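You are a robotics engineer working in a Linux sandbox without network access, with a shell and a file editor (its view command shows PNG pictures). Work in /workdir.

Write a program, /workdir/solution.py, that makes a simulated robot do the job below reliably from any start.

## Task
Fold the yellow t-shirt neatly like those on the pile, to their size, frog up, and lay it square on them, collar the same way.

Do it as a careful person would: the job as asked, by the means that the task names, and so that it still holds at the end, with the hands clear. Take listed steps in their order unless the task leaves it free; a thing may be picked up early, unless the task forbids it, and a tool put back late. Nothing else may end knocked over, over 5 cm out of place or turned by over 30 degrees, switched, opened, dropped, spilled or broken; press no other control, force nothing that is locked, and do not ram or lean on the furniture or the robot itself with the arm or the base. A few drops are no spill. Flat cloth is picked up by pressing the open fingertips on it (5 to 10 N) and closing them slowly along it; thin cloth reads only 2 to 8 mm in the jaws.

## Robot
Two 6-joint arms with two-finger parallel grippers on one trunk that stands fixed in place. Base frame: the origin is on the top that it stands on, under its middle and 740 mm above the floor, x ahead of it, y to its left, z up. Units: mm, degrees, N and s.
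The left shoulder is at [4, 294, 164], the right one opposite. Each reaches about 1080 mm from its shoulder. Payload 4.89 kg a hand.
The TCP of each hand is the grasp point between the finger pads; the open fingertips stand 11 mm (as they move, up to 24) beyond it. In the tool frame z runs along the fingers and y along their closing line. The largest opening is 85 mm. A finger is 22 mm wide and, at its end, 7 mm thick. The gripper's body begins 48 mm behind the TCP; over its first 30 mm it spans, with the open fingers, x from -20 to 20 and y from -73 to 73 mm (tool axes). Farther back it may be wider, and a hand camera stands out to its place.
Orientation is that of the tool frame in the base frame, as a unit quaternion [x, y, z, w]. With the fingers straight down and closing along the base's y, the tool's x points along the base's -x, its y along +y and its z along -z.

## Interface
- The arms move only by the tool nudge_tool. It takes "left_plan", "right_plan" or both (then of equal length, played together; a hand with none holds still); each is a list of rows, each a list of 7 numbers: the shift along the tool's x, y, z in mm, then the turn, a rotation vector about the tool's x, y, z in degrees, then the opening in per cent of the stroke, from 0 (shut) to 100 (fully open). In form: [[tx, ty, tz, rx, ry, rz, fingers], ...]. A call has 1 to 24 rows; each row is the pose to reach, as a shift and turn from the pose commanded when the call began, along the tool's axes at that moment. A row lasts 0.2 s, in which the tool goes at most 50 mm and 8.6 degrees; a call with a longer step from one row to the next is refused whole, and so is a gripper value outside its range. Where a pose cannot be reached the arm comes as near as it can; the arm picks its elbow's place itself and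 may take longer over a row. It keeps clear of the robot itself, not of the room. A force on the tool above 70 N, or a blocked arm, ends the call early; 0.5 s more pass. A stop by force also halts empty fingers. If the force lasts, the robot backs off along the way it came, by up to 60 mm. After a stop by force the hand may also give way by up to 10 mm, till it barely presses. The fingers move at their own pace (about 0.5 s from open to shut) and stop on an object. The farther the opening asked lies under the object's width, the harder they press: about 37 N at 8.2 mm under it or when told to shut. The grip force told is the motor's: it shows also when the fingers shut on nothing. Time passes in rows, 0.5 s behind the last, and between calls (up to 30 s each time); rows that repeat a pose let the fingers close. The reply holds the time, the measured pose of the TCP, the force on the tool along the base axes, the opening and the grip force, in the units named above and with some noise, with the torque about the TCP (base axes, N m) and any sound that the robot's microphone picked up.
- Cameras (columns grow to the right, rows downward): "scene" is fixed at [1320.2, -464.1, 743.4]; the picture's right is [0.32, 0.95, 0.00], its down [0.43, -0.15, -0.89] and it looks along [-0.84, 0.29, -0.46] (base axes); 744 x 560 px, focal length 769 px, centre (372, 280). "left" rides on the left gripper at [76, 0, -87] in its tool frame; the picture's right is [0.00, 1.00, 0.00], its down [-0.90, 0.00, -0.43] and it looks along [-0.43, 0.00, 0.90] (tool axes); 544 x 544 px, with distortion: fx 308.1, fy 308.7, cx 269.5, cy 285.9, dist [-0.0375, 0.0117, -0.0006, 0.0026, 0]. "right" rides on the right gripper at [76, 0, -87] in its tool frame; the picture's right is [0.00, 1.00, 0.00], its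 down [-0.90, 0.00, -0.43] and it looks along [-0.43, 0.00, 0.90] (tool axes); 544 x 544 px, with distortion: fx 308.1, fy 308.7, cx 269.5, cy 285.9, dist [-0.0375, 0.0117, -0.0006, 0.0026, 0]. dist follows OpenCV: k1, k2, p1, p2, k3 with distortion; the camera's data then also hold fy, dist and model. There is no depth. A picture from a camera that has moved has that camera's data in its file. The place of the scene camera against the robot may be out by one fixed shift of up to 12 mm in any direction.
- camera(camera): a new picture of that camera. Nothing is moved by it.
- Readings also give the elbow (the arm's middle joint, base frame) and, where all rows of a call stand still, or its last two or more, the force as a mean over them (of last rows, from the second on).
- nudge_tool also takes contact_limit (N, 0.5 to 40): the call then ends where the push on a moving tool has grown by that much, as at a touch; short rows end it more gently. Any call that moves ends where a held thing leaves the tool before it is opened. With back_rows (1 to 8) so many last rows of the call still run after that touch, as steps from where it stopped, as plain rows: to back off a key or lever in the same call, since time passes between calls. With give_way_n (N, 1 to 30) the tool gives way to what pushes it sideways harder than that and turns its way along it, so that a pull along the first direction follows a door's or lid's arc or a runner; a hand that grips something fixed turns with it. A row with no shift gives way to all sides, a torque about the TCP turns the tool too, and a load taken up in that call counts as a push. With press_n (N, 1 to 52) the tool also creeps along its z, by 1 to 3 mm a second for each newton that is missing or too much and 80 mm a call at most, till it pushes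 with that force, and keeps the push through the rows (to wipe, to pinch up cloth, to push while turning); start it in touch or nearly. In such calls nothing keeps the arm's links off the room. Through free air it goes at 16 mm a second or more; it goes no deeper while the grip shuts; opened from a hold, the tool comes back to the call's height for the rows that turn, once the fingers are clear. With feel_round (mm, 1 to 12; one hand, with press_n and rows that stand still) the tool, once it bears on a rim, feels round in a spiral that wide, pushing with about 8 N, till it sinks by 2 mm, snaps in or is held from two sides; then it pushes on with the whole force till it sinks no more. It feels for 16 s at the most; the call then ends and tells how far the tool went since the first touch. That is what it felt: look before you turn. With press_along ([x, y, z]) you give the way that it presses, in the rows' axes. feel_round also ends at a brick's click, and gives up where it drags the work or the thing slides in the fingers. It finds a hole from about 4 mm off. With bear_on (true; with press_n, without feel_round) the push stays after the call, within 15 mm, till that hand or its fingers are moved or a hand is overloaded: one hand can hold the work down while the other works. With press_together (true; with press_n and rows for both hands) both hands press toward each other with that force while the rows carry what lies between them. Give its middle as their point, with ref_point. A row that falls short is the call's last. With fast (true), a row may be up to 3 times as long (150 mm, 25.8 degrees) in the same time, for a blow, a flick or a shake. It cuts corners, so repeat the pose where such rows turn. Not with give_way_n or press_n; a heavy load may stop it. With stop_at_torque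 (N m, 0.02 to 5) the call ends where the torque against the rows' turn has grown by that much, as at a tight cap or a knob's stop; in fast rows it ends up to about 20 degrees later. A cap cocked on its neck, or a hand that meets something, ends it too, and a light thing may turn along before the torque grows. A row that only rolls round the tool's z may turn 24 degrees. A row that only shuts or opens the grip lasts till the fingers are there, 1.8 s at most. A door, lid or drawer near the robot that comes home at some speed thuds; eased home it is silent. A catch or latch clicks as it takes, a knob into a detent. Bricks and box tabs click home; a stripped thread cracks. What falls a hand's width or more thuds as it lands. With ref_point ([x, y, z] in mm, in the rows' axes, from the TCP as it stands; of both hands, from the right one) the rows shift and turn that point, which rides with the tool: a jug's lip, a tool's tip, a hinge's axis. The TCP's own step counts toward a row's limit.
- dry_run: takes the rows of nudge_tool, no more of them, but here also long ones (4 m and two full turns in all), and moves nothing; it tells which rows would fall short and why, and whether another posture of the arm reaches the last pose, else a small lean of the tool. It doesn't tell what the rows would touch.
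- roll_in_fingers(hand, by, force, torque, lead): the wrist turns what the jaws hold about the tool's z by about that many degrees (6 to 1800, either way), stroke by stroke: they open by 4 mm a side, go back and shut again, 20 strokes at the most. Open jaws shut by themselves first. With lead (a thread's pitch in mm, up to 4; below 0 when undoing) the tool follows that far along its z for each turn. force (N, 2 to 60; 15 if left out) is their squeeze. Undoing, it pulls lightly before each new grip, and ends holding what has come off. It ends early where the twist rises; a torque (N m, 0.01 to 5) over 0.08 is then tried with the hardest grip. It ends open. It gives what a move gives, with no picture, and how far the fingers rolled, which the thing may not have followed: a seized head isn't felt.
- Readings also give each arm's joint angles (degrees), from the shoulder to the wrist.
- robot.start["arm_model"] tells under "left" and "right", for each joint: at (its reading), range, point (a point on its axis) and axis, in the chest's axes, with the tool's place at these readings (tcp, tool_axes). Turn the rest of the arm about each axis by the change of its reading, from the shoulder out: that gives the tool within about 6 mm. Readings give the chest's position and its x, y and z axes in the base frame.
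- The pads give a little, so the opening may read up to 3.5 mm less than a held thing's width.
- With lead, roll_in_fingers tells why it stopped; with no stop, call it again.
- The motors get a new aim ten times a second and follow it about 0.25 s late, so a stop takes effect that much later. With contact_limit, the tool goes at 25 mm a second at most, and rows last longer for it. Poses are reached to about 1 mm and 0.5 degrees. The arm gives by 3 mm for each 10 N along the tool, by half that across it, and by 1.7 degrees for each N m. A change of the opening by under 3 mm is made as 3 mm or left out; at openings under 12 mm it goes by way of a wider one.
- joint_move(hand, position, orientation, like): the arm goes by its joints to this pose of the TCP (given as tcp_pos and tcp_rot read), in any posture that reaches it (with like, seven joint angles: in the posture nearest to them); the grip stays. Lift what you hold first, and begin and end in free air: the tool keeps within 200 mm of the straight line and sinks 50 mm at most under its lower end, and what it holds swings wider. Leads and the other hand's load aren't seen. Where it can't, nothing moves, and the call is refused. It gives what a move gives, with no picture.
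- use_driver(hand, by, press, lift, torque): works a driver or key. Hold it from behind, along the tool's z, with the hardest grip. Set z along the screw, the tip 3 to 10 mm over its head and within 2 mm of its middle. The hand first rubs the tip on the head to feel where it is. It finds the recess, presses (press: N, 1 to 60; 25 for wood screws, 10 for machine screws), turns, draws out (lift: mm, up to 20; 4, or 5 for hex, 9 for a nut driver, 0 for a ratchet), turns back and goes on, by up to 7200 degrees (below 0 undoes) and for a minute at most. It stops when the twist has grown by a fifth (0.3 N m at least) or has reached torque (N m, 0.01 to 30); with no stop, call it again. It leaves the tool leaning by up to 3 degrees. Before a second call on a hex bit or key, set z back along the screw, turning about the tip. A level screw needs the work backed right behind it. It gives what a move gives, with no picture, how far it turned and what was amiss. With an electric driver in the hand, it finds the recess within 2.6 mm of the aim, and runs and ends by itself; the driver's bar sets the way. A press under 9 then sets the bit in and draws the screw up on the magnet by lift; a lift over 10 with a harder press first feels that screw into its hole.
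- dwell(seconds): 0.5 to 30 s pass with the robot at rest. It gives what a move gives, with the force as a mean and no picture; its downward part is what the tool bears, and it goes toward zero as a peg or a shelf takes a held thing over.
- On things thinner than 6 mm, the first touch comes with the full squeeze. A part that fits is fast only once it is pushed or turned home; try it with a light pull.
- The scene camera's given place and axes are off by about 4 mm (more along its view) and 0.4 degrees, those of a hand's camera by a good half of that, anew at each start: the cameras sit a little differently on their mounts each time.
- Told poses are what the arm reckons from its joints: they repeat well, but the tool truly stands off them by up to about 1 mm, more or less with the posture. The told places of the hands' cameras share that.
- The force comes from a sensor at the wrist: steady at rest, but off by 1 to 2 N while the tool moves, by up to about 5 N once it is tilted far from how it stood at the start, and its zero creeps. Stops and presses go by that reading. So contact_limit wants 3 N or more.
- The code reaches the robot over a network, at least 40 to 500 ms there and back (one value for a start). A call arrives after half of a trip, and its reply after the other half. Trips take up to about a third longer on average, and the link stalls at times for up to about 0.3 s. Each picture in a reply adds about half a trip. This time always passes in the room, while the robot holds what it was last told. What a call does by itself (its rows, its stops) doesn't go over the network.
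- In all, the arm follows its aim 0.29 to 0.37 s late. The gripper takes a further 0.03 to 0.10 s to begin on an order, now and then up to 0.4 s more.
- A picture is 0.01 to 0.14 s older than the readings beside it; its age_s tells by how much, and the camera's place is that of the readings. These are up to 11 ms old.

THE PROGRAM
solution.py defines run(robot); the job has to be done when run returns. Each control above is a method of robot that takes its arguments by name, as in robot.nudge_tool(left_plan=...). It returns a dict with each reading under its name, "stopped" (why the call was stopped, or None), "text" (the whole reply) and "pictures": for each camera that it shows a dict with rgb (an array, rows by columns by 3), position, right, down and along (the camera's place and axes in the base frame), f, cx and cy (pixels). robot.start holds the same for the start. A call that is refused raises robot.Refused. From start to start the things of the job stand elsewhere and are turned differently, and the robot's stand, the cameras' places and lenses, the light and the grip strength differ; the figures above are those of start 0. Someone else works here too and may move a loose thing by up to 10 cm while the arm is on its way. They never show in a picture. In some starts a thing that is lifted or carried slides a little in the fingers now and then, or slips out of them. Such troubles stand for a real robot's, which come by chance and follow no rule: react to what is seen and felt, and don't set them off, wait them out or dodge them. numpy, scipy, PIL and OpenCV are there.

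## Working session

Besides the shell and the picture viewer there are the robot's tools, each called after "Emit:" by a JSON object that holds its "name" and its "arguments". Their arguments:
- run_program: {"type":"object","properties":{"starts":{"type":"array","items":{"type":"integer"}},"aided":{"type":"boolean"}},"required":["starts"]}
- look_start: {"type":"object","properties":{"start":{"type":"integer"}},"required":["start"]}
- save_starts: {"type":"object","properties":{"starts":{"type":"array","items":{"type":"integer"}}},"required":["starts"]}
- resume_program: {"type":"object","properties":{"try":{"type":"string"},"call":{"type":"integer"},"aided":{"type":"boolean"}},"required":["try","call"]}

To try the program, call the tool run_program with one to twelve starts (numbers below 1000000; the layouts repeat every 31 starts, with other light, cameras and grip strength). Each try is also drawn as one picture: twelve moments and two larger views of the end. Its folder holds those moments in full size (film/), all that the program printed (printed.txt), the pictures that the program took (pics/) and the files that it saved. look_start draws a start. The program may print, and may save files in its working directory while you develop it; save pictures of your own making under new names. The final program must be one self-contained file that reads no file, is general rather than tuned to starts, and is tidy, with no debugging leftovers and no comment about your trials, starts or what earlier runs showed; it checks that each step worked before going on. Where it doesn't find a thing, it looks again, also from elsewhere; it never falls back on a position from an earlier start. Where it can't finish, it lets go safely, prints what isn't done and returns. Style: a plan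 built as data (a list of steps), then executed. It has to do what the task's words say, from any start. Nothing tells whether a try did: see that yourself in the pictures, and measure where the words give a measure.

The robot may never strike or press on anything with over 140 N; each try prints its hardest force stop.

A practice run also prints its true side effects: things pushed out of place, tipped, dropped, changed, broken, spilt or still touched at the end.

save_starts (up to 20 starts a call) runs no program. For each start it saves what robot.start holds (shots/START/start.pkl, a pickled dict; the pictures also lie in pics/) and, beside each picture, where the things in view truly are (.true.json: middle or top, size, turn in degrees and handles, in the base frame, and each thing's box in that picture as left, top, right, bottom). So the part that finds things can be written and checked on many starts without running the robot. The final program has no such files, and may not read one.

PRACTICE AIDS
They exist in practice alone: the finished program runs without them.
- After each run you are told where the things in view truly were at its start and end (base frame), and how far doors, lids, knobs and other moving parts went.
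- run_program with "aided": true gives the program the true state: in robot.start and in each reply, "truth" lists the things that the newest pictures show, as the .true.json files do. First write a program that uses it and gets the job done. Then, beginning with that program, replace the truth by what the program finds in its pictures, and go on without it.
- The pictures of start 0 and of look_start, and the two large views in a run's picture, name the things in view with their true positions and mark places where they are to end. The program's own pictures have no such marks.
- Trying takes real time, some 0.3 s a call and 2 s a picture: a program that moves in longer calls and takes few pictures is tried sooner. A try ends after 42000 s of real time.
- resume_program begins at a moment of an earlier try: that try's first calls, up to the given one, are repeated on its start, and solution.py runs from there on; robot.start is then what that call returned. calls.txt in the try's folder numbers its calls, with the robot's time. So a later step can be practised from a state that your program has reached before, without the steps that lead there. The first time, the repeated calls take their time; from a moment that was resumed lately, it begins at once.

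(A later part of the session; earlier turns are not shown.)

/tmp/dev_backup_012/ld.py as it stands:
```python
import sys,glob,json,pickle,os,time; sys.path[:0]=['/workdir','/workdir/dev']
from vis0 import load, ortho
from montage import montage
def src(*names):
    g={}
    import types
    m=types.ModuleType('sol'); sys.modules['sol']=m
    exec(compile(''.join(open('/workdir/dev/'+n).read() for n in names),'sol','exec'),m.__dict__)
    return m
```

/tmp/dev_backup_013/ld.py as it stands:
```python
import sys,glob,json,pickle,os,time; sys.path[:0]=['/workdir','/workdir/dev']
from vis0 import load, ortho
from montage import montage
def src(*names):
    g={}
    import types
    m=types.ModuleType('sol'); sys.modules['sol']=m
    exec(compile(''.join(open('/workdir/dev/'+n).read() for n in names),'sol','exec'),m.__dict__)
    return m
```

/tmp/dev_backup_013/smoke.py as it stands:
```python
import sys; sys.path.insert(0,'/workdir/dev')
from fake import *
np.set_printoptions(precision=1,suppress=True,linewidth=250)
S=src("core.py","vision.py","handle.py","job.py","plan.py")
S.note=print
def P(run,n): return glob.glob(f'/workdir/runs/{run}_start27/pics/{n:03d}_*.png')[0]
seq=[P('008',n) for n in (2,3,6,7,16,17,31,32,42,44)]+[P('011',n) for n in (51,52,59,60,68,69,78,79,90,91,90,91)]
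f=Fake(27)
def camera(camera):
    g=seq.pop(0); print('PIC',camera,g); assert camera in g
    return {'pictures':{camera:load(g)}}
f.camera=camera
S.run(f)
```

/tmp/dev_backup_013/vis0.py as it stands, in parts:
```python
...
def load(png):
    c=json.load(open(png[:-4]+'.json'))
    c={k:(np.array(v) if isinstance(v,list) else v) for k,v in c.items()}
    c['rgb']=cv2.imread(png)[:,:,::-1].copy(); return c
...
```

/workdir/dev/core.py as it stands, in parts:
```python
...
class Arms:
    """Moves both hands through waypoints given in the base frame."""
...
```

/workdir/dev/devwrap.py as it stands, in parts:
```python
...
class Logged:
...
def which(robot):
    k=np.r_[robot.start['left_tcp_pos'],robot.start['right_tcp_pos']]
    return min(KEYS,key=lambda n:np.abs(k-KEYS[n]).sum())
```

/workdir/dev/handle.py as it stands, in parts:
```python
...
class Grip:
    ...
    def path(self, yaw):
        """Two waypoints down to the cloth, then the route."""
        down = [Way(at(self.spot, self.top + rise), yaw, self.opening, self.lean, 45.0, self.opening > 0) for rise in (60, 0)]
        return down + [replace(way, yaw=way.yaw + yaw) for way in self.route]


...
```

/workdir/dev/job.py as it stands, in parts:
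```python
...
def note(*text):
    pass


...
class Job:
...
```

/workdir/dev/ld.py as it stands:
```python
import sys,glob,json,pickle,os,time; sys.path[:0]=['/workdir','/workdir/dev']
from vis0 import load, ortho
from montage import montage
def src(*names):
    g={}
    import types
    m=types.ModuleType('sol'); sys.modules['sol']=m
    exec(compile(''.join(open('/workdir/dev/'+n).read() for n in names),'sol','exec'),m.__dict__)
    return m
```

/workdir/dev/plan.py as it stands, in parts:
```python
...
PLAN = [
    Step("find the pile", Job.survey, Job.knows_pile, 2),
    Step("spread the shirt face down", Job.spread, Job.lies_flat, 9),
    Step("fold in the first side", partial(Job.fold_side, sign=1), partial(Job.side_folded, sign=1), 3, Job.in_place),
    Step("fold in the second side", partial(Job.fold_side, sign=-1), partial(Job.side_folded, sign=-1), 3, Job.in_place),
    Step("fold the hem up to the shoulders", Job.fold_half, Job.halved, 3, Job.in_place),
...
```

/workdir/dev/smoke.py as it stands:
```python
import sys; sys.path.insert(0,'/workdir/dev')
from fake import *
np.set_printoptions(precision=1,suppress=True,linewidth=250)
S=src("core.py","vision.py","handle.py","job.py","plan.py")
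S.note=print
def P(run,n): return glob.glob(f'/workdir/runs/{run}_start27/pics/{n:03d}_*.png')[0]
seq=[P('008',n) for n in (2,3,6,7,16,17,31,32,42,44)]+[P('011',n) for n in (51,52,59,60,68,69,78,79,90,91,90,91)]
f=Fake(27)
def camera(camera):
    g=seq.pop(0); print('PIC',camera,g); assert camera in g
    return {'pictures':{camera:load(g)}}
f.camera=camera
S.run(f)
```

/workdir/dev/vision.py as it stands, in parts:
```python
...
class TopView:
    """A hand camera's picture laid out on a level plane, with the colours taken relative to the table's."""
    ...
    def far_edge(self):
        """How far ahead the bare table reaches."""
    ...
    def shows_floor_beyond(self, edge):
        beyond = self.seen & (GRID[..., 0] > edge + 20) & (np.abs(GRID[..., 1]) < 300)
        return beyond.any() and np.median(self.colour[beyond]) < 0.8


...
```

```bash
cd /workdir/dev; cat > main.py <<'E'
_run=run
def run(robot):
    note('wall',time.time())
    n=which(robot)
    k=[0,1,2,3,7,9,13,16,20,22,26,29].index(n) if n in [0,1,2,3,7,9,13,16,20,22,26,29] else n%12
    Job.variant=dict(sweep=k%2==0,stroke=k%3,quick=(k//2)%2==1,opening=(56.,62.)[k//6])
    note('layout',n,'variant',Job.variant)
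    _run(Logged(robot))
    note('wall',time.time())
E
cat > /tmp/q3.py <<'E'
import sys; sys.path.insert(0,'/workdir/dev')
from fake import *
S=src("core.py","vision.py")
for r in sorted(glob.glob('/workdir/runs/013_*')+glob.glob('/workdir/runs/008_*')):
    ps=[load(glob.glob(f'{r}/pics/{k:03d}_*.png')[0]) for k in (2,3) if glob.glob(f'{r}/pics/{k:03d}_*.png')]
    v=[S.TopView(p,4.) for p in ps]; e=min(x.far_edge() for x in v)
    print(r[-12:],int(r.split('start')[1])%31,[round(x.far_edge()) for x in v],[x.shows_floor_beyond(e) for x in v])
E
python3 /tmp/q3.py; python3 t.py 9 29 26 | cut -c1-400
```

```text
s/008_start0 0 [647, 643] [np.True_, np.True_]
s/008_start1 1 [705, 705] [np.False_, np.False_]
/008_start10 10 [639, 643] [np.True_, np.True_]
/008_start15 15 [705, 707] [np.False_, np.False_]
/008_start18 18 [645, 645] [np.True_, np.True_]
/008_start21 21 [703, 697] [np.False_, np.False_]
/008_start22 22 [701, 707] [np.False_, np.False_]
/008_start26 26 [543, 547] [np.True_, np.True_]
/008_start27 27 [689, 693] [np.True_, np.True_]
s/008_start3 3 [643, 643] [np.True_, np.True_]
s/008_start5 5 [597, 593] [np.True_, np.True_]
s/008_start6 6 [645, 647] [np.True_, np.True_]
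/013_start31 0 [643, 645] [np.True_, np.True_]
/013_start32 1 [707, 703] [np.False_, np.False_]
/013_start33 2 [705, 707] [np.False_, np.False_]
/013_start34 3 [649, 645] [np.True_, np.True_]
/013_start38 7 [547, 549] [np.True_, np.True_]
/013_start40 9 [643, 641] [np.True_, np.True_]
/013_start44 13 [643, 643] [np.True_, np.True_]
/013_start48 17 [703, 703] [np.False_, np.False_]
/013_start51 20 [545, 545] [np.True_, np.True_]
/013_start53 22 [701, 703] [np.False_, np.False_]
/013_start57 26 [551, 543] [np.True_, np.True_]
/013_start61 30 [709, 705] [np.False_, np.False_]
9 [462. 187. 180.] 643 t=160 | one r10 | ends r14 | top r11 ->-10 | hem r10 ->-10 | SIDES [ 415. -160.] -10 r11 |  r1 | half r11 | pile r17 | smooth r14 r14 | off r10 | 
26 [330. 169. 203.] 545 t=150 | one r10 | ends r19 | hem r9 ->-10 | SIDES [ 320. -130.] -10 r10 |  r-23 r7 ROOM -2 {} {'left': array([419., -85.,  85., -10.]), 'right': array([ 400., -420.,  260.,    0.])} | half r5 ROOM -6 {} {'left': array([149., -27.,   8.,  80.]), 'right': array([ 126., -168.,    8.,   80.])} | pile r12 | smooth r9 r9 | off r10 | 
29 [ 281. -239.   -3.] 700 t=171 | one r10 | ends r8 | top r12 ->-95 | hem r12 ->175 | SIDES [410. 120.] 175 r10 |  r9 | half r9 | pile r7 | smooth r14 r14 | off r10 | 
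```

```bash
cd /workdir/dev; timeout 400 python3 smoke.py 2>&1 | cut -c1-230 | tail -70
```

```text
take 1 room 10 {'right': (array([359.9,  34.4]), -63)}
PIC left /workdir/runs/008_start27/pics/016_left.png
PIC right /workdir/runs/008_start27/pics/017_right.png
STEP spread the shirt face down
body None off inf hem None ends (array([ 378., -444.]), array([348., -72.])) area 55816.0
MOVE ends
place [455. -80.] -5.0
take 1 room 14 {'right': (array([ 381.8, -424.3]), 85), 'left': (array([ 353.4, -101.6]), 71)}
span 319.3109653748575 gained 106.68914230743053
PIC left /workdir/runs/008_start27/pics/031_left.png
PIC right /workdir/runs/008_start27/pics/032_right.png
STEP spread the shirt face down
body Box(middle=array([508.3, -78.1]), angle=np.float64(-5.591573362481804), length=np.float64(273.4962343167081), width=np.float64(311.89815676459426)) off 8 hem (array([394.,  76.]), array([ 370., -220.])) ends (array([ 640., -3
MOVE top
face up True length 249.6860430185741
place [ 430. -110.] -5.0
take 1 room 10 {'right': (array([ 626.7, -289.6]), -33), 'left': (array([632.9,  79.3]), -39)}
PIC left /workdir/runs/008_start27/pics/042_left.png
PIC right /workdir/runs/008_start27/pics/044_right.png
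STEP spread the shirt face down
body Box(middle=array([ 395. , -148.4]), angle=np.float64(91.30463977544372), length=np.float64(406.55973978181106), width=np.float64(295.3937599957736)) off 6 hem None ends (array([ 244., -354.]), array([616., -30.])) area 124724
MOVE top
face up True length 339.2826711723054
place [ 430. -110.] -5.0
take 1 room 10 {'right': (array([575.2, -19.8]), 48), 'left': (array([277.7,  -4.7]), -53)}
PIC left /workdir/runs/011_start27/pics/051_left.png
PIC right /workdir/runs/011_start27/pics/052_right.png
STEP spread the shirt face down
body Box(middle=array([ 420.8, -109.8]), angle=np.float64(-9.55478577562926), length=np.float64(430.01772305179145), width=np.float64(311.8770384761953)) off 4 hem (array([228.,  64.]), array([ 180., -222.])) ends (array([ 492., -
MOVE hem
place [ 430. -110.] -5.0
take 1 room 12 {'left': (array([247.5,  49.7]), -50), 'right': (array([ 197.1, -207.6]), 5)}
PIC left /workdir/runs/011_start27/pics/059_left.png
PIC right /workdir/runs/011_start27/pics/060_right.png
STEP spread the shirt face down
body None off inf hem None ends (array([ 186., -226.]), array([642., -88.])) area 112448.0
MOVE ends
place [460. -80.] -5.0
take 1 room 11 {'right': (array([ 203.5, -212.6]), 37), 'left': (array([625.9, -86.7]), 3)}
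PIC left /workdir/runs/011_start27/pics/068_left.png
PIC right /workdir/runs/011_start27/pics/069_right.png
STEP spread the shirt face down
body None off inf hem None ends (array([ 622., -192.]), array([208.,  -4.])) area 79640.0
MOVE deepest
place [460. -80.] -5.0
take 1 room 8 {'right': (array([ 210.8, -143.2]), 39), 'left': (array([622. , -87.1]), 4)}
span 410.41850216891925 gained 15.581597125834662
PIC left /workdir/runs/011_start27/pics/078_left.png
PIC right /workdir/runs/011_start27/pics/079_right.png
STEP spread the shirt face down
body None off inf hem None ends (array([ 590., -224.]), array([416.,  -4.])) area 42680.0
MOVE one
place [ 385. -200.] -90.0
take 1 room 10 {'right': (array([426.9, -20.8]), -57)}
PIC left /workdir/runs/011_start27/pics/090_left.png
PIC right /workdir/runs/011_start27/pics/091_right.png
PIC right /workdir/runs/011_start27/pics/090_left.png
Traceback (most recent call last):
  File "/workdir/dev/smoke.py", line 13, in <module>
    S.run(f)
    ~~~~~^^^
  File "sol", line 1189, in run
  File "sol", line 1176, in execute
  File "sol", line 1163, in carry_out
  File "sol", line 807, in look
  File "sol", line 364, in picture
  File "/workdir/dev/smoke.py", line 10, in camera
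    g=seq.pop(0); print('PIC',camera,g); assert camera in g
                                                ^^^^^^^^^^^
AssertionError
```

```bash
cd /workdir/dev; python3 - <<'E'
s=open('smoke.py').read()
s=s.replace("(2,3,6,7,16,17,31,32,42,44)","(2,3,6,7)").replace("90,91,90,91)]","90,91)+(90,91)*6]")
s=s.replace("S.run(f)","S.PLAN[1].act=lambda j:j.moves.append('hem'); S.Job.variant=dict(sweep=True,stroke=int(sys.argv[1]),quick=sys.argv[1]=='2',opening=56.); S.Arms.width=lambda s,h:max(6.,float(s.reading[h+'_gripper_width']))\nS.run(f)")
open('smoke.py','w').write(s)
E
timeout 500 python3 smoke.py 2 2>&1 | cut -c1-230 | tail -70
```

```text
STEP find the pile
PIC left /workdir/runs/008_start27/pics/002_left.png
PIC right /workdir/runs/008_start27/pics/003_right.png
pile Box(middle=array([414.6, 203.9]), angle=166.11252025445376, length=214.0, width=182.0) edge 689.0 Space(side={'left': 550.0, 'right': 620.0}, front=2000.0)
PIC left /workdir/runs/008_start27/pics/006_left.png
PIC right /workdir/runs/008_start27/pics/007_right.png
STEP spread the shirt face down
PIC left /workdir/runs/011_start27/pics/051_left.png
PIC right /workdir/runs/011_start27/pics/052_right.png
flat? Box(middle=array([ 420.8, -109.8]), angle=np.float64(-9.55478577562926), length=np.float64(430.01772305179145), width=np.float64(311.8770384761953)) off 3.6 sleeves -233.95035136268993 208.2059405192393
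STEP fold in the first side
take 1 room 10 {'left': (array([254.9,  43.4]), -10), 'right': (array([541.5,  46.9]), -10)}
PIC left /workdir/runs/011_start27/pics/059_left.png
PIC right /workdir/runs/011_start27/pics/060_right.png
profile 1 [ 0.  3. 11. 16. 18. 19. 19. 19. 18. 15. 13. 12. 10.  8.  7.  6.  7.  9.  9.  8.]
STEP fold in the second side
take 1 room 11 {'right': (array([ 214.8, -209.5]), -10), 'left': (array([ 494.3, -330.5]), -10)}
PIC left /workdir/runs/011_start27/pics/068_left.png
PIC right /workdir/runs/011_start27/pics/069_right.png
profile -1 [-8. -4. -3. -0.  1.  2.  2.  2.  1. -0. -1. -2. -2. -3. -3. -2. -2. -2. -3. -2.]
STEP fold the hem up to the shoulders
hem sides (np.float64(84.99626128480494), np.float64(-83.34861311539095))
take 1 room 11 {'left': (array([233.6, -11.4]), -100), 'right': (array([ 217.9, -140.9]), 80)}
PIC left /workdir/runs/011_start27/pics/078_left.png
PIC right /workdir/runs/011_start27/pics/079_right.png
halved -26.388682236332393 207.43147530657308 [15. 15. 14. 14. 12. 10.  6.  7.  7.  7.  1.  0. -1. -2. -3. -2. -2. -1. -3. -3.]
STEP turn the shirt over onto the pile
packet -26.388682236332393 207.43147530657308 6.489354482714617 154.8201575429055 56.0
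take 1 room 13 {'left': (array([585.6, -64. ]), -100), 'right': (array([ 569.6, -195.2]), 80)}
PIC left /workdir/runs/011_start27/pics/090_left.png
PIC right /workdir/runs/011_start27/pics/091_right.png
on pile [-18.2   5.3] -6.392355010372739 8.329140620504134
STEP smooth the shoulders
lags {64.0: np.float64(11.604467353615277), -64.0: np.float64(25.855517916458254)}
take 1 room 13 {'right': (array([352.7, 154.4]), 76), 'left': (array([398.1, 274.9]), -104)}
PIC left /workdir/runs/011_start27/pics/090_left.png
PIC right /workdir/runs/011_start27/pics/091_right.png
lags {64.0: np.float64(11.604467353615277), -64.0: np.float64(25.855517916458254)}
take 1 room 13 {'right': (array([352.7, 154.4]), 76), 'left': (array([398.1, 274.9]), -104)}
PIC left /workdir/runs/011_start27/pics/090_left.png
PIC right /workdir/runs/011_start27/pics/091_right.png
lags {64.0: np.float64(11.604467353615277), -64.0: np.float64(25.855517916458254)}
take 1 room 13 {'right': (array([352.7, 154.4]), 76), 'left': (array([398.1, 274.9]), -104)}
PIC left /workdir/runs/011_start27/pics/090_left.png
PIC right /workdir/runs/011_start27/pics/091_right.png
lags {64.0: np.float64(11.604467353615277), -64.0: np.float64(25.855517916458254)}
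take 1 room 13 {'right': (array([352.7, 154.4]), 76), 'left': (array([398.1, 274.9]), -104)}
PIC left /workdir/runs/011_start27/pics/090_left.png
PIC right /workdir/runs/011_start27/pics/091_right.png
PIC left /workdir/runs/011_start27/pics/090_left.png
PIC right /workdir/runs/011_start27/pics/091_right.png
on pile [-18.2   5.3] -6.392355010372739 8.329140620504134
The shirt lies folded on the pile.
```

```bash
cd /workdir; ./mk.sh core.py vision.py handle.py job.py plan.py devwrap.py keys.py main.py; python3 -c "import solution"; rm -rf /tmp/dev_backup_018; cp -r dev /tmp/dev_backup_018
```

```text
(no output)
```

Emit:
{"name": "run_program", "arguments": {"starts": [62,63,64,65,69,71,75,78,82,84,88,91], "aided": true}}

```text
start 62: the program ran to its end; ended at 176 s after 63 calls; force stops 0; side effects: none; picture: runs/018_start62/film.png
truly, at the start (base frame, mm): yellow t-shirt middle [414.0, -74.0, 26.0], its own corners (two of the hem, then the upper outer ends) [[395.0, -73.0, 1.0], [445.0, -117.0, 1.0], [477.0, -145.0, 5.0], [329.0, -24.0, 1.0]], the middle of its top edge [450.0, -183.0, 1.0], 24% lying open; empty portion cup middle [534.0, -584.0, 15.0], turned 90.0 degrees; empty portion cup middle [590.0, -610.0, 15.0], turned 90.0 degrees; empty portion cup middle [450.0, -616.0, 15.0], turned 90.0 degrees; empty baking case middle [488.0, -706.0, 15.0], turned 90.0 degrees; empty baking case middle [580.0, -720.0, 15.0], turned 90.0 degrees; empty baking case middle [396.0, -732.0, 15.0], turned 90.0 degrees
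truly, at the end (base frame, mm): yellow t-shirt middle [321.0, 299.0, 61.0], its own corners (two of the hem, then the upper outer ends) [[292.0, 197.0, 63.0], [245.0, 267.0, 66.0], [292.0, 339.0, 55.0], [323.0, 292.0, 59.0]], the middle of its top edge [285.0, 265.0, 84.0], 22% lying open; folded yellow t-shirt middle [299.0, 287.0, 31.0], turned 125.0 degrees; folded yellow t-shirt middle [297.0, 298.0, 10.0], turned 122.0 degrees
Not done: turn the shirt over onto the pile; smooth the shoulders.

start 63: the program ran to its end; ended at 234 s after 81 calls; force stops 0; side effects: none; picture: runs/018_start63/film.png
truly, at the start (base frame, mm): yellow t-shirt middle [229.0, 79.0, 26.0], its own corners (two of the hem, then the upper outer ends) [[245.0, 68.0, 1.0], [228.0, 133.0, 1.0], [217.0, 174.0, 5.0], [272.0, -10.0, 1.0]], the middle of its top edge [261.0, 190.0, 1.0], 24% lying open; lid middle [590.0, 645.0, 66.0], turned -90.0 degrees; sprinkle dish middle [280.0, 620.0, 23.0], turned -90.0 degrees; folded yellow t-shirt middle [160.0, -185.0, 31.0], turned -87.0 degrees; take-home box middle [590.0, 645.0, 34.0], turned -90.0 degrees
truly, at the end (base frame, mm): yellow t-shirt middle [491.0, 9.0, 7.0], its own corners (two of the hem, then the upper outer ends) [[305.0, -88.0, 8.0], [293.0, 155.0, 13.0], [578.0, 227.0, 12.0], [526.0, -144.0, 22.0]], the middle of its top edge [564.0, -15.0, 6.0], 72% lying open; folded yellow t-shirt middle [160.0, -185.0, 31.0], turned -87.0 degrees
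Not done: spread the shirt face down; fold in the first side; fold in the second side; fold the hem up to the shoulders; turn the shirt over onto the pile; smooth the shoulders.

start 64: the program ran to its end; ended at 218 s after 72 calls; force stops 0; side effects: none; picture: runs/018_start64/film.png
truly, at the start (base frame, mm): yellow t-shirt middle [210.0, 71.0, 26.0], its own corners (two of the hem, then the upper outer ends) [[228.0, 67.0, 1.0], [186.0, 119.0, 1.0], [159.0, 152.0, 5.0], [285.0, 8.0, 1.0]], the middle of its top edge [193.0, 185.0, 1.0], 24% lying open; lid middle [590.0, 645.0, 66.0], turned -90.0 degrees; take-home box middle [590.0, 645.0, 34.0], turned -90.0 degrees; sprinkle dish middle [280.0, 620.0, 23.0], turned -90.0 degrees; side plate middle [370.0, 760.0, 10.0], turned -90.0 degrees
truly, at the end (base frame, mm): yellow t-shirt middle [468.0, -2.0, 5.0], its own corners (two of the hem, then the upper outer ends) [[251.0, -141.0, 2.0], [263.0, 169.0, 2.0], [580.0, 232.0, 14.0], [578.0, -235.0, 17.0]], the middle of its top edge [492.0, -16.0, 6.0], 77% lying open; folded yellow t-shirt middle [317.0, -333.0, 31.0], turned -109.0 degrees; folded yellow t-shirt middle [312.0, -338.0, 10.0], turned -111.0 degrees
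Not done: spread the shirt face down; fold in the first side; fold in the second side; fold the hem up to the shoulders; turn the shirt over onto the pile; smooth the shoulders.

start 65: the program ran to its end; ended at 208 s after 68 calls; force stops 0; side effects: none; picture: runs/018_start65/film.png
truly, at the start (base frame, mm): yellow t-shirt middle [345.0, -120.0, 26.0], its own corners (two of the hem, then the upper outer ends) [[327.0, -114.0, 1.0], [363.0, -171.0, 1.0], [387.0, -206.0, 5.0], [276.0, -49.0, 1.0]], the middle of its top edge [350.0, -235.0, 1.0], 24% lying open; empty portion cup middle [534.0, -584.0, 15.0], turned 90.0 degrees; empty portion cup middle [590.0, -610.0, 15.0], turned 90.0 degrees; empty portion cup middle [450.0, -616.0, 15.0], turned 90.0 degrees; empty baking case middle [580.0, -720.0, 15.0], turned 90.0 degrees; empty baking case middle [488.0, -706.0, 15.0], turned 90.0 degrees; folded yellow t-shirt middle [342.0, 301.0, 31.0], turned 70.0 degrees; sprinkle dish middle [320.0, -620.0, 23.0], turned 90.0 degrees; folded yellow t-shirt middle [348.0, 306.0, 10.0], turned 68.0 degrees
truly, at the end (base frame, mm): yellow t-shirt middle [324.0, 303.0, 58.0], its own corners (two of the hem, then the upper outer ends) [[222.0, 305.0, 57.0], [254.0, 368.0, 62.0], [323.0, 268.0, 67.0], [317.0, 357.0, 55.0]], the middle of its top edge [238.0, 353.0, 55.0], 24% lying open; folded yellow t-shirt middle [310.0, 312.0, 31.0], turned 72.0 degrees; folded yellow t-shirt middle [316.0, 318.0, 10.0], turned 69.0 degrees
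Not done: smooth the shoulders.

start 69: the program ran to its end; ended at 332 s after 107 calls; force stops 0; side effects: none; picture: runs/018_start69/film.png
truly, at the start (base frame, mm): yellow t-shirt middle [281.0, -149.0, 26.0], its own corners (two of the hem, then the upper outer ends) [[265.0, -139.0, 1.0], [287.0, -202.0, 1.0], [302.0, -241.0, 5.0], [230.0, -64.0, 1.0]], the middle of its top edge [260.0, -262.0, 1.0], 24% lying open; empty portion cup middle [490.0, -610.0, 15.0], turned 90.0 degrees; empty portion cup middle [434.0, -584.0, 15.0], turned 90.0 degrees; empty portion cup middle [350.0, -616.0, 15.0], turned 90.0 degrees; empty baking case middle [480.0, -720.0, 15.0], turned 90.0 degrees; empty baking case middle [388.0, -706.0, 15.0], turned 90.0 degrees; sprinkle dish middle [220.0, -620.0, 23.0], turned 90.0 degrees; empty baking case middle [296.0, -732.0, 15.0], turned 90.0 degrees
truly, at the end (base frame, mm): yellow t-shirt middle [201.0, 220.0, 58.0], its own corners (two of the hem, then the upper outer ends) [[119.0, 203.0, 60.0], [140.0, 311.0, 46.0], [210.0, 231.0, 49.0], [174.0, 183.0, 60.0]], the middle of its top edge [174.0, 228.0, 79.0], 25% lying open; folded yellow t-shirt middle [190.0, 225.0, 31.0], turned 68.0 degrees; folded yellow t-shirt middle [197.0, 227.0, 10.0], turned 65.0 degrees
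Not done: smooth the shoulders.

start 71: the program ran to its end; ended at 254 s after 73 calls; force stops 0; side effects: none; picture: runs/018_start71/film.png
truly, at the start (base frame, mm): yellow t-shirt middle [369.0, -109.0, 26.0], its own corners (two of the hem, then the upper outer ends) [[350.0, -109.0, 1.0], [401.0, -152.0, 1.0], [433.0, -179.0, 5.0], [282.0, -61.0, 1.0]], the middle of its top edge [407.0, -218.0, 1.0], 24% lying open; folded yellow t-shirt middle [462.0, 188.0, 31.0], turned 90.0 degrees; empty portion cup middle [534.0, -584.0, 15.0], turned 90.0 degrees; empty portion cup middle [590.0, -610.0, 15.0], turned 90.0 degrees; folded yellow t-shirt middle [463.0, 197.0, 10.0], turned 87.0 degrees; empty portion cup middle [450.0, -616.0, 15.0], turned 90.0 degrees; empty baking case middle [580.0, -720.0, 15.0], turned 90.0 degrees; empty baking case middle [488.0, -706.0, 15.0], turned 90.0 degrees; empty baking case middle [396.0, -732.0, 15.0], turned 90.0 degrees; sprinkle dish middle [320.0, -620.0, 23.0], turned 90.0 degrees
truly, at the end (base frame, mm): yellow t-shirt middle [425.0, -169.0, 5.0], its own corners (two of the hem, then the upper outer ends) [[242.0, 34.0, 10.0], [168.0, -274.0, 5.0], [481.0, -269.0, 1.0], [545.0, -53.0, 1.0]], the middle of its top edge [610.0, -214.0, 2.0], 87% lying open; folded yellow t-shirt middle [462.0, 188.0, 31.0], turned 90.0 degrees; folded yellow t-shirt middle [463.0, 197.0, 10.0], turned 87.0 degrees
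Not done: spread the shirt face down; fold in the first side; fold in the second side; fold the hem up to the shoulders; turn the shirt over onto the pile; smooth the shoulders.

start 75: the program ran to its end; ended at 189 s after 75 calls; force stops 0; side effects: none; picture: runs/018_start75/film.png
truly, at the start (base frame, mm): yellow t-shirt middle [368.0, -141.0, 26.0], its own corners (two of the hem, then the upper outer ends) [[354.0, -128.0, 1.0], [363.0, -195.0, 1.0], [369.0, -236.0, 5.0], [336.0, -48.0, 1.0]], the middle of its top edge [323.0, -247.0, 1.0], 24% lying open; folded yellow t-shirt middle [428.0, 215.0, 31.0], turned 122.0 degrees; empty portion cup middle [534.0, -584.0, 15.0], turned 90.0 degrees; folded yellow t-shirt middle [425.0, 226.0, 10.0], turned 119.0 degrees; empty portion cup middle [590.0, -610.0, 15.0], turned 90.0 degrees; empty portion cup middle [450.0, -616.0, 15.0], turned 90.0 degrees
truly, at the end (base frame, mm): yellow t-shirt middle [435.0, 213.0, 57.0], its own corners (two of the hem, then the upper outer ends) [[369.0, 155.0, 60.0], [377.0, 185.0, 62.0], [457.0, 177.0, 58.0], [399.0, 221.0, 50.0]], the middle of its top edge [335.0, 185.0, 53.0], 24% lying open; folded yellow t-shirt middle [428.0, 215.0, 31.0], turned 122.0 degrees; folded yellow t-shirt middle [425.0, 226.0, 10.0], turned 119.0 degrees
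The shirt lies folded on the pile.

start 78: the program ran to its end; ended at 226 s after 75 calls; force stops 0; side effects: none; picture: runs/018_start78/film.png
truly, at the start (base frame, mm): yellow t-shirt middle [223.0, 47.0, 26.0], its own corners (two of the hem, then the upper outer ends) [[240.0, 37.0, 1.0], [216.0, 100.0, 1.0], [201.0, 139.0, 5.0], [275.0, -37.0, 1.0]], the middle of its top edge [244.0, 160.0, 1.0], 24% lying open; lid middle [590.0, 645.0, 66.0], turned -90.0 degrees; take-home box middle [590.0, 645.0, 34.0], turned -90.0 degrees; sprinkle dish middle [280.0, 620.0, 23.0], turned -90.0 degrees; side plate middle [370.0, 760.0, 10.0], turned -90.0 degrees; teaspoon middle [566.0, 793.0, 7.0], turned -4.0 degrees; empty baking case middle [204.0, 732.0, 15.0], turned -90.0 degrees
truly, at the end (base frame, mm): yellow t-shirt middle [484.0, 45.0, 9.0], its own corners (two of the hem, then the upper outer ends) [[621.0, 254.0, 8.0], [399.0, 82.0, 34.0], [603.0, -189.0, 4.0], [301.0, 148.0, 11.0]], the middle of its top edge [405.0, -77.0, 2.0], 56% lying open; folded yellow t-shirt middle [210.0, -221.0, 31.0], turned -114.0 degrees; folded yellow t-shirt middle [209.0, -218.0, 10.0], turned -117.0 degrees
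Not done: spread the shirt face down; fold in the first side; fold in the second side; fold the hem up to the shoulders; turn the shirt over onto the pile; smooth the shoulders.

start 82: the program ran to its end; ended at 210 s after 72 calls; force stops 0; side effects: none; picture: runs/018_start82/film.png
truly, at the start (base frame, mm): yellow t-shirt middle [231.0, -95.0, 26.0], its own corners (two of the hem, then the upper outer ends) [[216.0, -84.0, 1.0], [233.0, -149.0, 1.0], [245.0, -190.0, 5.0], [187.0, -7.0, 1.0]], the middle of its top edge [201.0, -206.0, 1.0], 24% lying open; empty portion cup middle [490.0, -610.0, 15.0], turned 90.0 degrees; empty portion cup middle [434.0, -584.0, 15.0], turned 90.0 degrees; empty baking case middle [480.0, -720.0, 15.0], turned 90.0 degrees; empty portion cup middle [350.0, -616.0, 15.0], turned 90.0 degrees; folded yellow t-shirt middle [268.0, 255.0, 31.0], turned 106.0 degrees; empty baking case middle [388.0, -706.0, 15.0], turned 90.0 degrees; folded yellow t-shirt middle [266.0, 258.0, 10.0], turned 104.0 degrees
truly, at the end (base frame, mm): yellow t-shirt middle [281.0, 243.0, 58.0], its own corners (two of the hem, then the upper outer ends) [[175.0, 204.0, 61.0], [209.0, 254.0, 65.0], [289.0, 190.0, 62.0], [258.0, 220.0, 52.0]], the middle of its top edge [241.0, 260.0, 81.0], 23% lying open; folded yellow t-shirt middle [268.0, 255.0, 31.0], turned 106.0 degrees; folded yellow t-shirt middle [266.0, 258.0, 10.0], turned 104.0 degrees
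Not done: turn the shirt over onto the pile; smooth the shoulders.

start 84: the program ran to its end; ended at 238 s after 77 calls; force stops 0; side effects: none; picture: runs/018_start84/film.png
truly, at the start (base frame, mm): yellow t-shirt middle [245.0, 144.0, 26.0], its own corners (two of the hem, then the upper outer ends) [[264.0, 139.0, 1.0], [223.0, 192.0, 1.0], [197.0, 226.0, 5.0], [320.0, 79.0, 1.0]], the middle of its top edge [231.0, 258.0, 1.0], 24% lying open; lid middle [590.0, 645.0, 66.0], turned -90.0 degrees; take-home box middle [590.0, 645.0, 34.0], turned -90.0 degrees; sprinkle dish middle [280.0, 620.0, 23.0], turned -90.0 degrees; side plate middle [370.0, 760.0, 10.0], turned -90.0 degrees; teaspoon middle [566.0, 793.0, 7.0], turned -4.0 degrees; empty portion cup middle [150.0, 616.0, 15.0], turned -90.0 degrees; folded yellow t-shirt middle [327.0, -313.0, 31.0], turned -122.0 degrees
truly, at the end (base frame, mm): yellow t-shirt middle [495.0, -7.0, 7.0], its own corners (two of the hem, then the upper outer ends) [[605.0, 228.0, 7.0], [406.0, 23.0, 17.0], [590.0, -226.0, 1.0], [302.0, 109.0, 15.0]], the middle of its top edge [390.0, -133.0, 2.0], 63% lying open; folded yellow t-shirt middle [327.0, -313.0, 31.0], turned -122.0 degrees; folded yellow t-shirt middle [319.0, -315.0, 10.0], turned -125.0 degrees
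Not done: spread the shirt face down; fold in the first side; fold in the second side; fold the hem up to the shoulders; turn the shirt over onto the pile; smooth the shoulders.

start 88: the program ran to its end; ended at 206 s after 73 calls; force stops 0; side effects: none; picture: runs/018_start88/film.png
truly, at the start (base frame, mm): yellow t-shirt middle [288.0, -64.0, 26.0], its own corners (two of the hem, then the upper outer ends) [[269.0, -61.0, 1.0], [314.0, -110.0, 1.0], [343.0, -141.0, 5.0], [208.0, -5.0, 1.0]], the middle of its top edge [312.0, -176.0, 1.0], 24% lying open; empty portion cup middle [434.0, -584.0, 15.0], turned 90.0 degrees; empty portion cup middle [490.0, -610.0, 15.0], turned 90.0 degrees; empty portion cup middle [350.0, -616.0, 15.0], turned 90.0 degrees; empty baking case middle [388.0, -706.0, 15.0], turned 90.0 degrees; empty baking case middle [480.0, -720.0, 15.0], turned 90.0 degrees; folded yellow t-shirt middle [330.0, 169.0, 31.0], turned 113.0 degrees; sprinkle dish middle [220.0, -620.0, 23.0], turned 90.0 degrees; folded yellow t-shirt middle [328.0, 178.0, 10.0], turned 111.0 degrees; empty baking case middle [296.0, -732.0, 15.0], turned 90.0 degrees
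truly, at the end (base frame, mm): yellow t-shirt middle [446.0, -164.0, 13.0], its own corners (two of the hem, then the upper outer ends) [[378.0, -229.0, 2.0], [393.0, -423.0, 2.0], [443.0, -157.0, 1.0], [562.0, 9.0, -34.0]], the middle of its top edge [409.0, -46.0, 5.0], 44% lying open; folded yellow t-shirt middle [333.0, 169.0, 31.0], turned 116.0 degrees; folded yellow t-shirt middle [328.0, 178.0, 10.0], turned 111.0 degrees
Not done: spread the shirt face down; fold in the first side; fold in the second side; fold the hem up to the shoulders; turn the shirt over onto the pile; smooth the shoulders.

start 91: the program ran to its end; ended at 241 s after 78 calls; force stops 0; side effects: none; picture: runs/018_start91/film.png
truly, at the start (base frame, mm): yellow t-shirt middle [239.0, 140.0, 26.0], its own corners (two of the hem, then the upper outer ends) [[255.0, 130.0, 1.0], [233.0, 193.0, 1.0], [220.0, 233.0, 5.0], [288.0, 54.0, 1.0]], the middle of its top edge [263.0, 252.0, 1.0], 23% lying open; lid middle [590.0, 645.0, 66.0], turned -90.0 degrees; take-home box middle [590.0, 645.0, 34.0], turned -90.0 degrees; sprinkle dish middle [280.0, 620.0, 23.0], turned -90.0 degrees; teaspoon middle [566.0, 793.0, 7.0], turned -4.0 degrees; side plate middle [370.0, 760.0, 10.0], turned -90.0 degrees
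truly, at the end (base frame, mm): yellow t-shirt middle [416.0, 73.0, 6.0], its own corners (two of the hem, then the upper outer ends) [[580.0, 293.0, 2.0], [288.0, 308.0, 2.0], [248.0, -11.0, 1.0], [571.0, -18.0, 7.0]], the middle of its top edge [406.0, -123.0, 2.0], 90% lying open; folded yellow t-shirt middle [281.0, -239.0, 31.0], turned -93.0 degrees; folded yellow t-shirt middle [279.0, -251.0, 10.0], turned -96.0 degrees
Not done: spread the shirt face down; fold in the first side; fold in the second side; fold the hem up to the shoulders; turn the shirt over onto the pile; smooth the shoulders.
```

```bash
cd /workdir; for s in 62 63 64 65 69 71 75 78 82 84 88 91; do echo "== $s $(grep variant runs/018_start$s/log.txt)"; grep -E "^(MOVE|setback|face|flat|span|profile|halved|packet|on pile|lags)|REFUSED|out of reach" runs/018_start$s/log.txt | sed -e 's/np.float64//g' | cut -c1-150 | tr '\n' ';' | sed -e 's/MOVE //g'; echo; done; cat dev/seq.py
```

```text
== 62 layout 19 variant {'sweep': False, 'stroke': 1, 'quick': True, 'opening': 62.0}
one;ends;span 389.33036212118907 gained 35.99031651557323;deepest;span 407.52397623029293 gained 18.587309592445763;hem;flat? Box(middle=array([407.5,  -4.2]), angle=(-1.5803724962891605), length=(432.08013644102203), width=(308.8317458385299)) off 3.4 sleeves -227.8448;profile 1 [-6. -6. -5. -2.  0.  1.  3.  4.  4.  5.  5.  4.  2.  1.  2.  2.  1.  1.  2.  2.];profile -1 [-11. -12. -12. -11.  -8.  -6.  -6.  -5.  -4.  -2.  -3.  -3.  -4.  -4.  -5.  -4.  -2.  -3.  -3.  -6.];halved -19.976328482721527 211.97704567877852 [ 5.  4.  2.  1.  2.  2.  3.  3.  4. -3. -3. -2. -1. -1. -2. -2. -3. -5.];packet -19.976328482721527 211.97704567877852 2.3710664718934638 149.45337416150005 62.0;
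== 63 layout 29 variant {'sweep': False, 'stroke': 2, 'quick': True, 'opening': 62.0}
one;ends;span 361.6200864658383 gained 56.79918206876346;top;face up True length 270.1294330109964;ends;deepest;turn;top;face up True length 379.79136049386835;ends;span 402.0076019643294 gained 23.42340775942;deepest;span 335.33814926467096 gained 41.07289003395579;
== 64 layout 24 variant {'sweep': True, 'stroke': 0, 'quick': False, 'opening': 56.0}
one;ends;span 366.18993084777907 gained 58.88693414618024;deepest;span 372.2569105457586 gained 53.127941739927735;one;ends;deepest;one;ends;deepest;
== 65 layout 13 variant {'sweep': True, 'stroke': 0, 'quick': True, 'opening': 62.0}
one;ends;span 373.70255832048497 gained 51.30002179571443;deepest;span 411.0246897347036 gained 14.73403859084516;hem;flat? Box(middle=array([409.3, -28.4]), angle=(-1.6893108439462543), length=(431.8071536018671), width=(311.06855171884126)) off 3.4 sleeves -203.0870;profile 1 [-12. -10.  -9.  -7.  -4.  -4.  -3.  -3.  -2.  -3.  -3.  -2.  -2.  -3.  -3.  -4.  -3.  -2.  -2.  -3.];profile -1 [-3. -2. -2. -1.  2.  2.  4.  3.  2.  2.  1.  1.  0. -1. -1. -2. -2. -1. -1. -2.];halved -26.810121780946467 205.11577889148003 [-3. -2. -3. -3. -4. -4. -3. -4. -4.  1.  1.  0. -1. -1. -2. -1. -1. -2.];packet -26.810121780946467 205.11577889148003 -1.5889081684391684 151.92590067242648 62.0;on pile [21.8  1.8] -0.6565603872681436 28.56666224497235;lags {64.0: (-22.53539528460429), -64.0: (-21.068657401631498)};on pile [21.8  2.1] -0.27905703024183026 28.56666224497235;
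== 69 layout 10 variant {'sweep': True, 'stroke': 1, 'quick': True, 'opening': 62.0}
one;ends;span 327.7905342840799 gained 97.88157858989092;deepest;span 417.3621658793499 gained 8.22415598069739;one;ends;span 355.370586551502 gained 61.30829417320956;deepest;top;face up True length 203.47863726437018;hem;span 232.48666041798484 gained 17.209535848336827;flat? Box(middle=array([326.7, -78.3]), angle=(-5.045569500630254), length=(431.99616545605386), width=(288.21208675704014)) off 3.4 sleeves -193.9521;profile 1 [ 1.  1.  6. 10. 12. 13. 13. 13. 12. 11.  3.  3.  2.  3.  3.  3.  2.  1.  1.];profile -1 [-10.  -3.  -1.   1.   1.   3.   5.   6.   6.   6.   4.   2.  -0.  -1.   1.   2.   3.   3.   2.];setback a pinch came up empty;halved -215.106189288662 204.88181456951847 [  3.   3.  -1.   6.  10.  12.  12.  12.   8.   5.  -1.  -4.  -5.  -5.  -6.  -6.  -6.  -8.  -9. -10.  -1. ;halved -51.30379623954629 202.71366838714846 [ 13.  17.  17.  16.  15.  15.  13.   9.  -2.  -8. -12.   9.   9.   8.   4.   2.   2.   4.   5.   5.   3.;packet -51.30379623954629 202.71366838714846 5.173372995085657 159.01746462669482 66.0;on pile [39.2  4.8] 2.4934382188711197 30.657120349451944;lags {64.0: (-36.28519439765073), -64.0: (-41.85383073635947)};on pile [39.   5.4] 3.0662328654152873 30.657120349451944;
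== 71 layout 18 variant {'sweep': True, 'stroke': 0, 'quick': True, 'opening': 62.0}
one;ends;span 343.8242227584441 gained 78.9911565615837;deepest;span 403.4977373932214 gained 22.246482687452044;one;ends;span 374.1796477511778 gained 51.282621920962754;deepest;hem;top;face up True length 379.27077593477753;top;face up True length 383.8064483530209;
== 75 layout 28 variant {'sweep': True, 'stroke': 1, 'quick': False, 'opening': 56.0}
one;ends;span 336.1619243267554 gained 87.06269742349161;hem;flat? Box(middle=array([408.6, -94.5]), angle=(-4.58188084728682), length=(424.9789050452435), width=(313.81196161871344)) off 7.9 sleeves -199.250993;profile 1 [-11. -10.  -8.  -7.  -7.  -6.  -6.  -5.  -5.  -4.  -4.  -4.  -4.  -4.  -4.  -4.  -4.  -3.  -3.  -1.];profile -1 [-11.  -9.  -9.  -7.  -6.  -5.  -4.  -4.  -3.  -3.  -3.  -4.  -5.  -6.  -6.  -5.  -3.  -3.  -3.  -5.];halved -24.66595965598041 212.84432036168317 [-4. -5. -6. -5. -5. -5. -5. -5. -1.  0. -4. -6. -5. -6. -6. -5. -4. -3. -3. -4.];packet -24.66595965598041 212.84432036168317 -0.06902301317434478 156.47903877510092 60.04165499008366;on pile [-1.7  3.2] -5.2361102955700005 5.607480128157945;lags {64.0: (-3.7483794269343207), -64.0: (7.932927693272688)};lags {64.0: (-6.6424335619104795), -64.0: (12.009110714938231)};lags {64.0: (-13.856113828794108), -64.0: (6.923328033193727)};lags {64.0: (-20.0399046397459), -64.0: (2.7475304600933157)};on pile [10.1 -7.2] -9.795324012646603 7.013254293908901;
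== 78 layout 12 variant {'sweep': True, 'stroke': 0, 'quick': False, 'opening': 56.0}
one;ends;span 350.966915964341 gained 64.62098511346142;turn;top;face up True length 358.55220798685787;top;face up True length 366.4373707364112;top;face up True length 372.34637767531467;one;ends;deepest;span 392.050985360306 gained 32.04663864378347;
== 82 layout 7 variant {'sweep': True, 'stroke': 1, 'quick': False, 'opening': 56.0}
one;ends;span 329.5004086660257 gained 95.16637582104897;deepest;span 392.5705045735153 gained 33.11631909156614;hem;flat? Box(middle=array([311.6, -50.6]), angle=(-5.853884804669626), length=(424.8411347132956), width=(310.41944412936266)) off 9.2 sleeves -185.36915;profile 1 [-13. -13. -12. -10.  -8.  -6.  -4.  -3.  -2.  -1.  -1.  -0.  -0.  -0.  -0.  -0.  -0.  -0.   0.   0.];profile -1 [-11. -11.  -9.  -7.  -5.  -3.  -2.  -1.  -0.   1.   1.   2.   2.   2.   3.   3.   5.   6.   4.   4.];halved -18.409531001619207 211.56616343929022 [ -4.  -7.  -8.  -9.  -8.  -9. -10. -10.  -9.   1.   1.   1.   2.   3.   4.   6.   6.   6.];packet -18.409531001619207 211.56616343929022 -5.951568625142393 149.9756944409094 56.0;setback stopped in row 13 (left hand): the arm was blocked (forearm on something outside); the commanded pose is now the measured one;on pile [-41.3 -27.2] -66.59949638427503 13.445480923756747;
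== 84 layout 15 variant {'sweep': False, 'stroke': 0, 'quick': True, 'opening': 56.0}
one;ends;#15 REFUSED the controller broke the call off; the robot may have moved 598.7855620384216;span 348.92750176351166 gained 76.3547386340665;deepest;span 391.65808587278747 gained 34.83002292186836;turn;top;face up True length 356.06087203141374;top;face up True length 350.52407575861014;top;face up True length 351.3607835029782;one;ends;span 403.4543201811431 gained 21.95177276417769;
== 88 layout 10 variant {'sweep': True, 'stroke': 1, 'quick': True, 'opening': 62.0}
one;ends;span 388.4740008062206 gained 34.73144994736913;deepest;span 408.20090823399175 gained 17.70054973408037;one;ends;deepest;span 417.2139395430444 gained 7.638892220293599;one;ends;setback a pinch came up empty;one;
== 91 layout 15 variant {'sweep': False, 'stroke': 0, 'quick': True, 'opening': 56.0}
one;ends;span 297.2853713869326 gained 111.965155641558;top;face up True length 307.4041045880705;top;face up True length 316.05395723735666;top;face up True length 324.3427143418346;one;ends;deepest;span 386.8022947080779 gained 39.2881950173886;turn;
# seq.py cols runs[:from[:to]]... : ortho views of the shirt camera at every look, with the move that followed
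import sys,re; sys.path.insert(0,'/workdir/dev')
from ld import *
import numpy as np, cv2
def looks(d):
    out=[]
    for g in sorted(glob.glob(d+'/pics/*.png')):
        if 'scene' in g or '/000_' in g: continue
        c=json.load(open(g[:-4]+'.json'))
        if c['position'][2]>580: out.append(g)
    return out
def marks(d):
    m={}; n=0
    for l in open(d+'/log.txt'):
        r=re.match(r'#(\d+) pic',l)
        if r: n=int(r[1]); m[n]=dict(t='',g=[])
        elif not n: continue
        elif l.startswith('MOVE'): m[n]['t']+=' '+l[5:].strip()
        elif l.startswith('STEP') and 'spread' not in l: m[n]['t']+=' '+l[5:].strip().replace('fold ','').replace('in the ','')[:14]
        elif l.startswith('face up True'): m[n]['t']+=' FLIP'
        elif l.startswith('setback'): m[n]['t']+=' !'
        elif l.startswith('take'): m[n]['g']+=[(float(a),float(b),float(c)) for a,b,c in re.findall(r'array\(\[ *(-?[\d.]+) *, *(-?[\d.]+) *\]\), (-?\d+)',l)]
    ks=sorted(m); P=allpics(d); out={}
    for i,(k,g) in enumerate(zip(ks,P)): out[g]=m[k]
    L=looks(d); last=None
    for g in P:
        if g in L: last=g
        elif last and g in out: out[last]=dict(t=out[last]['t']+out[g]['t'],g=out[last]['g']+out[g]['g'])
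    return out
def allpics(d): return [g for g in sorted(glob.glob(d+'/pics/*.png')) if '/000_' not in g]
if __name__=='__main__':
    cols=int(sys.argv[1]); ims=[];lab=[]
    for d in sys.argv[2:]:
        d,*r=d.split(':'); L=looks(d); M=marks(d)
        if r: L=L[int(r[0]):int(r[1]) if len(r)>1 else None]
        for g in L:
            c=load(g); y0=-460 if c['position'][1]<0 else -300
            im=ortho(c,x0=70,x1=690,y0=y0,y1=y0+760,s=2)[:,:,::-1].copy(); k=M.get(g,dict(t='',g=[]))
            for x,y,yaw in k['g']:
                h=19.5*np.array([-np.sin(np.radians(yaw)),np.cos(np.radians(yaw))]); P=lambda q:(int((q[1]-y0)/2),int((q[0]-70)/2))
                cv2.line(im,P([x,y]-h),P([x,y]+h),(255,0,0),2)
            ims.append(im); lab.append(d.split('start')[1]+'/'+os.path.basename(g)[:3]+k['t'])
        while len(ims)%cols: ims.append(np.zeros_like(ims[0])); lab.append('')
    montage(ims,'/workdir/view/a.png',cols,min(380,1960//cols),lab)
```

```bash
cd /workdir; python3 dev/seq.py 5 runs/018_start78 runs/018_start91
```

```text
(no output)
```

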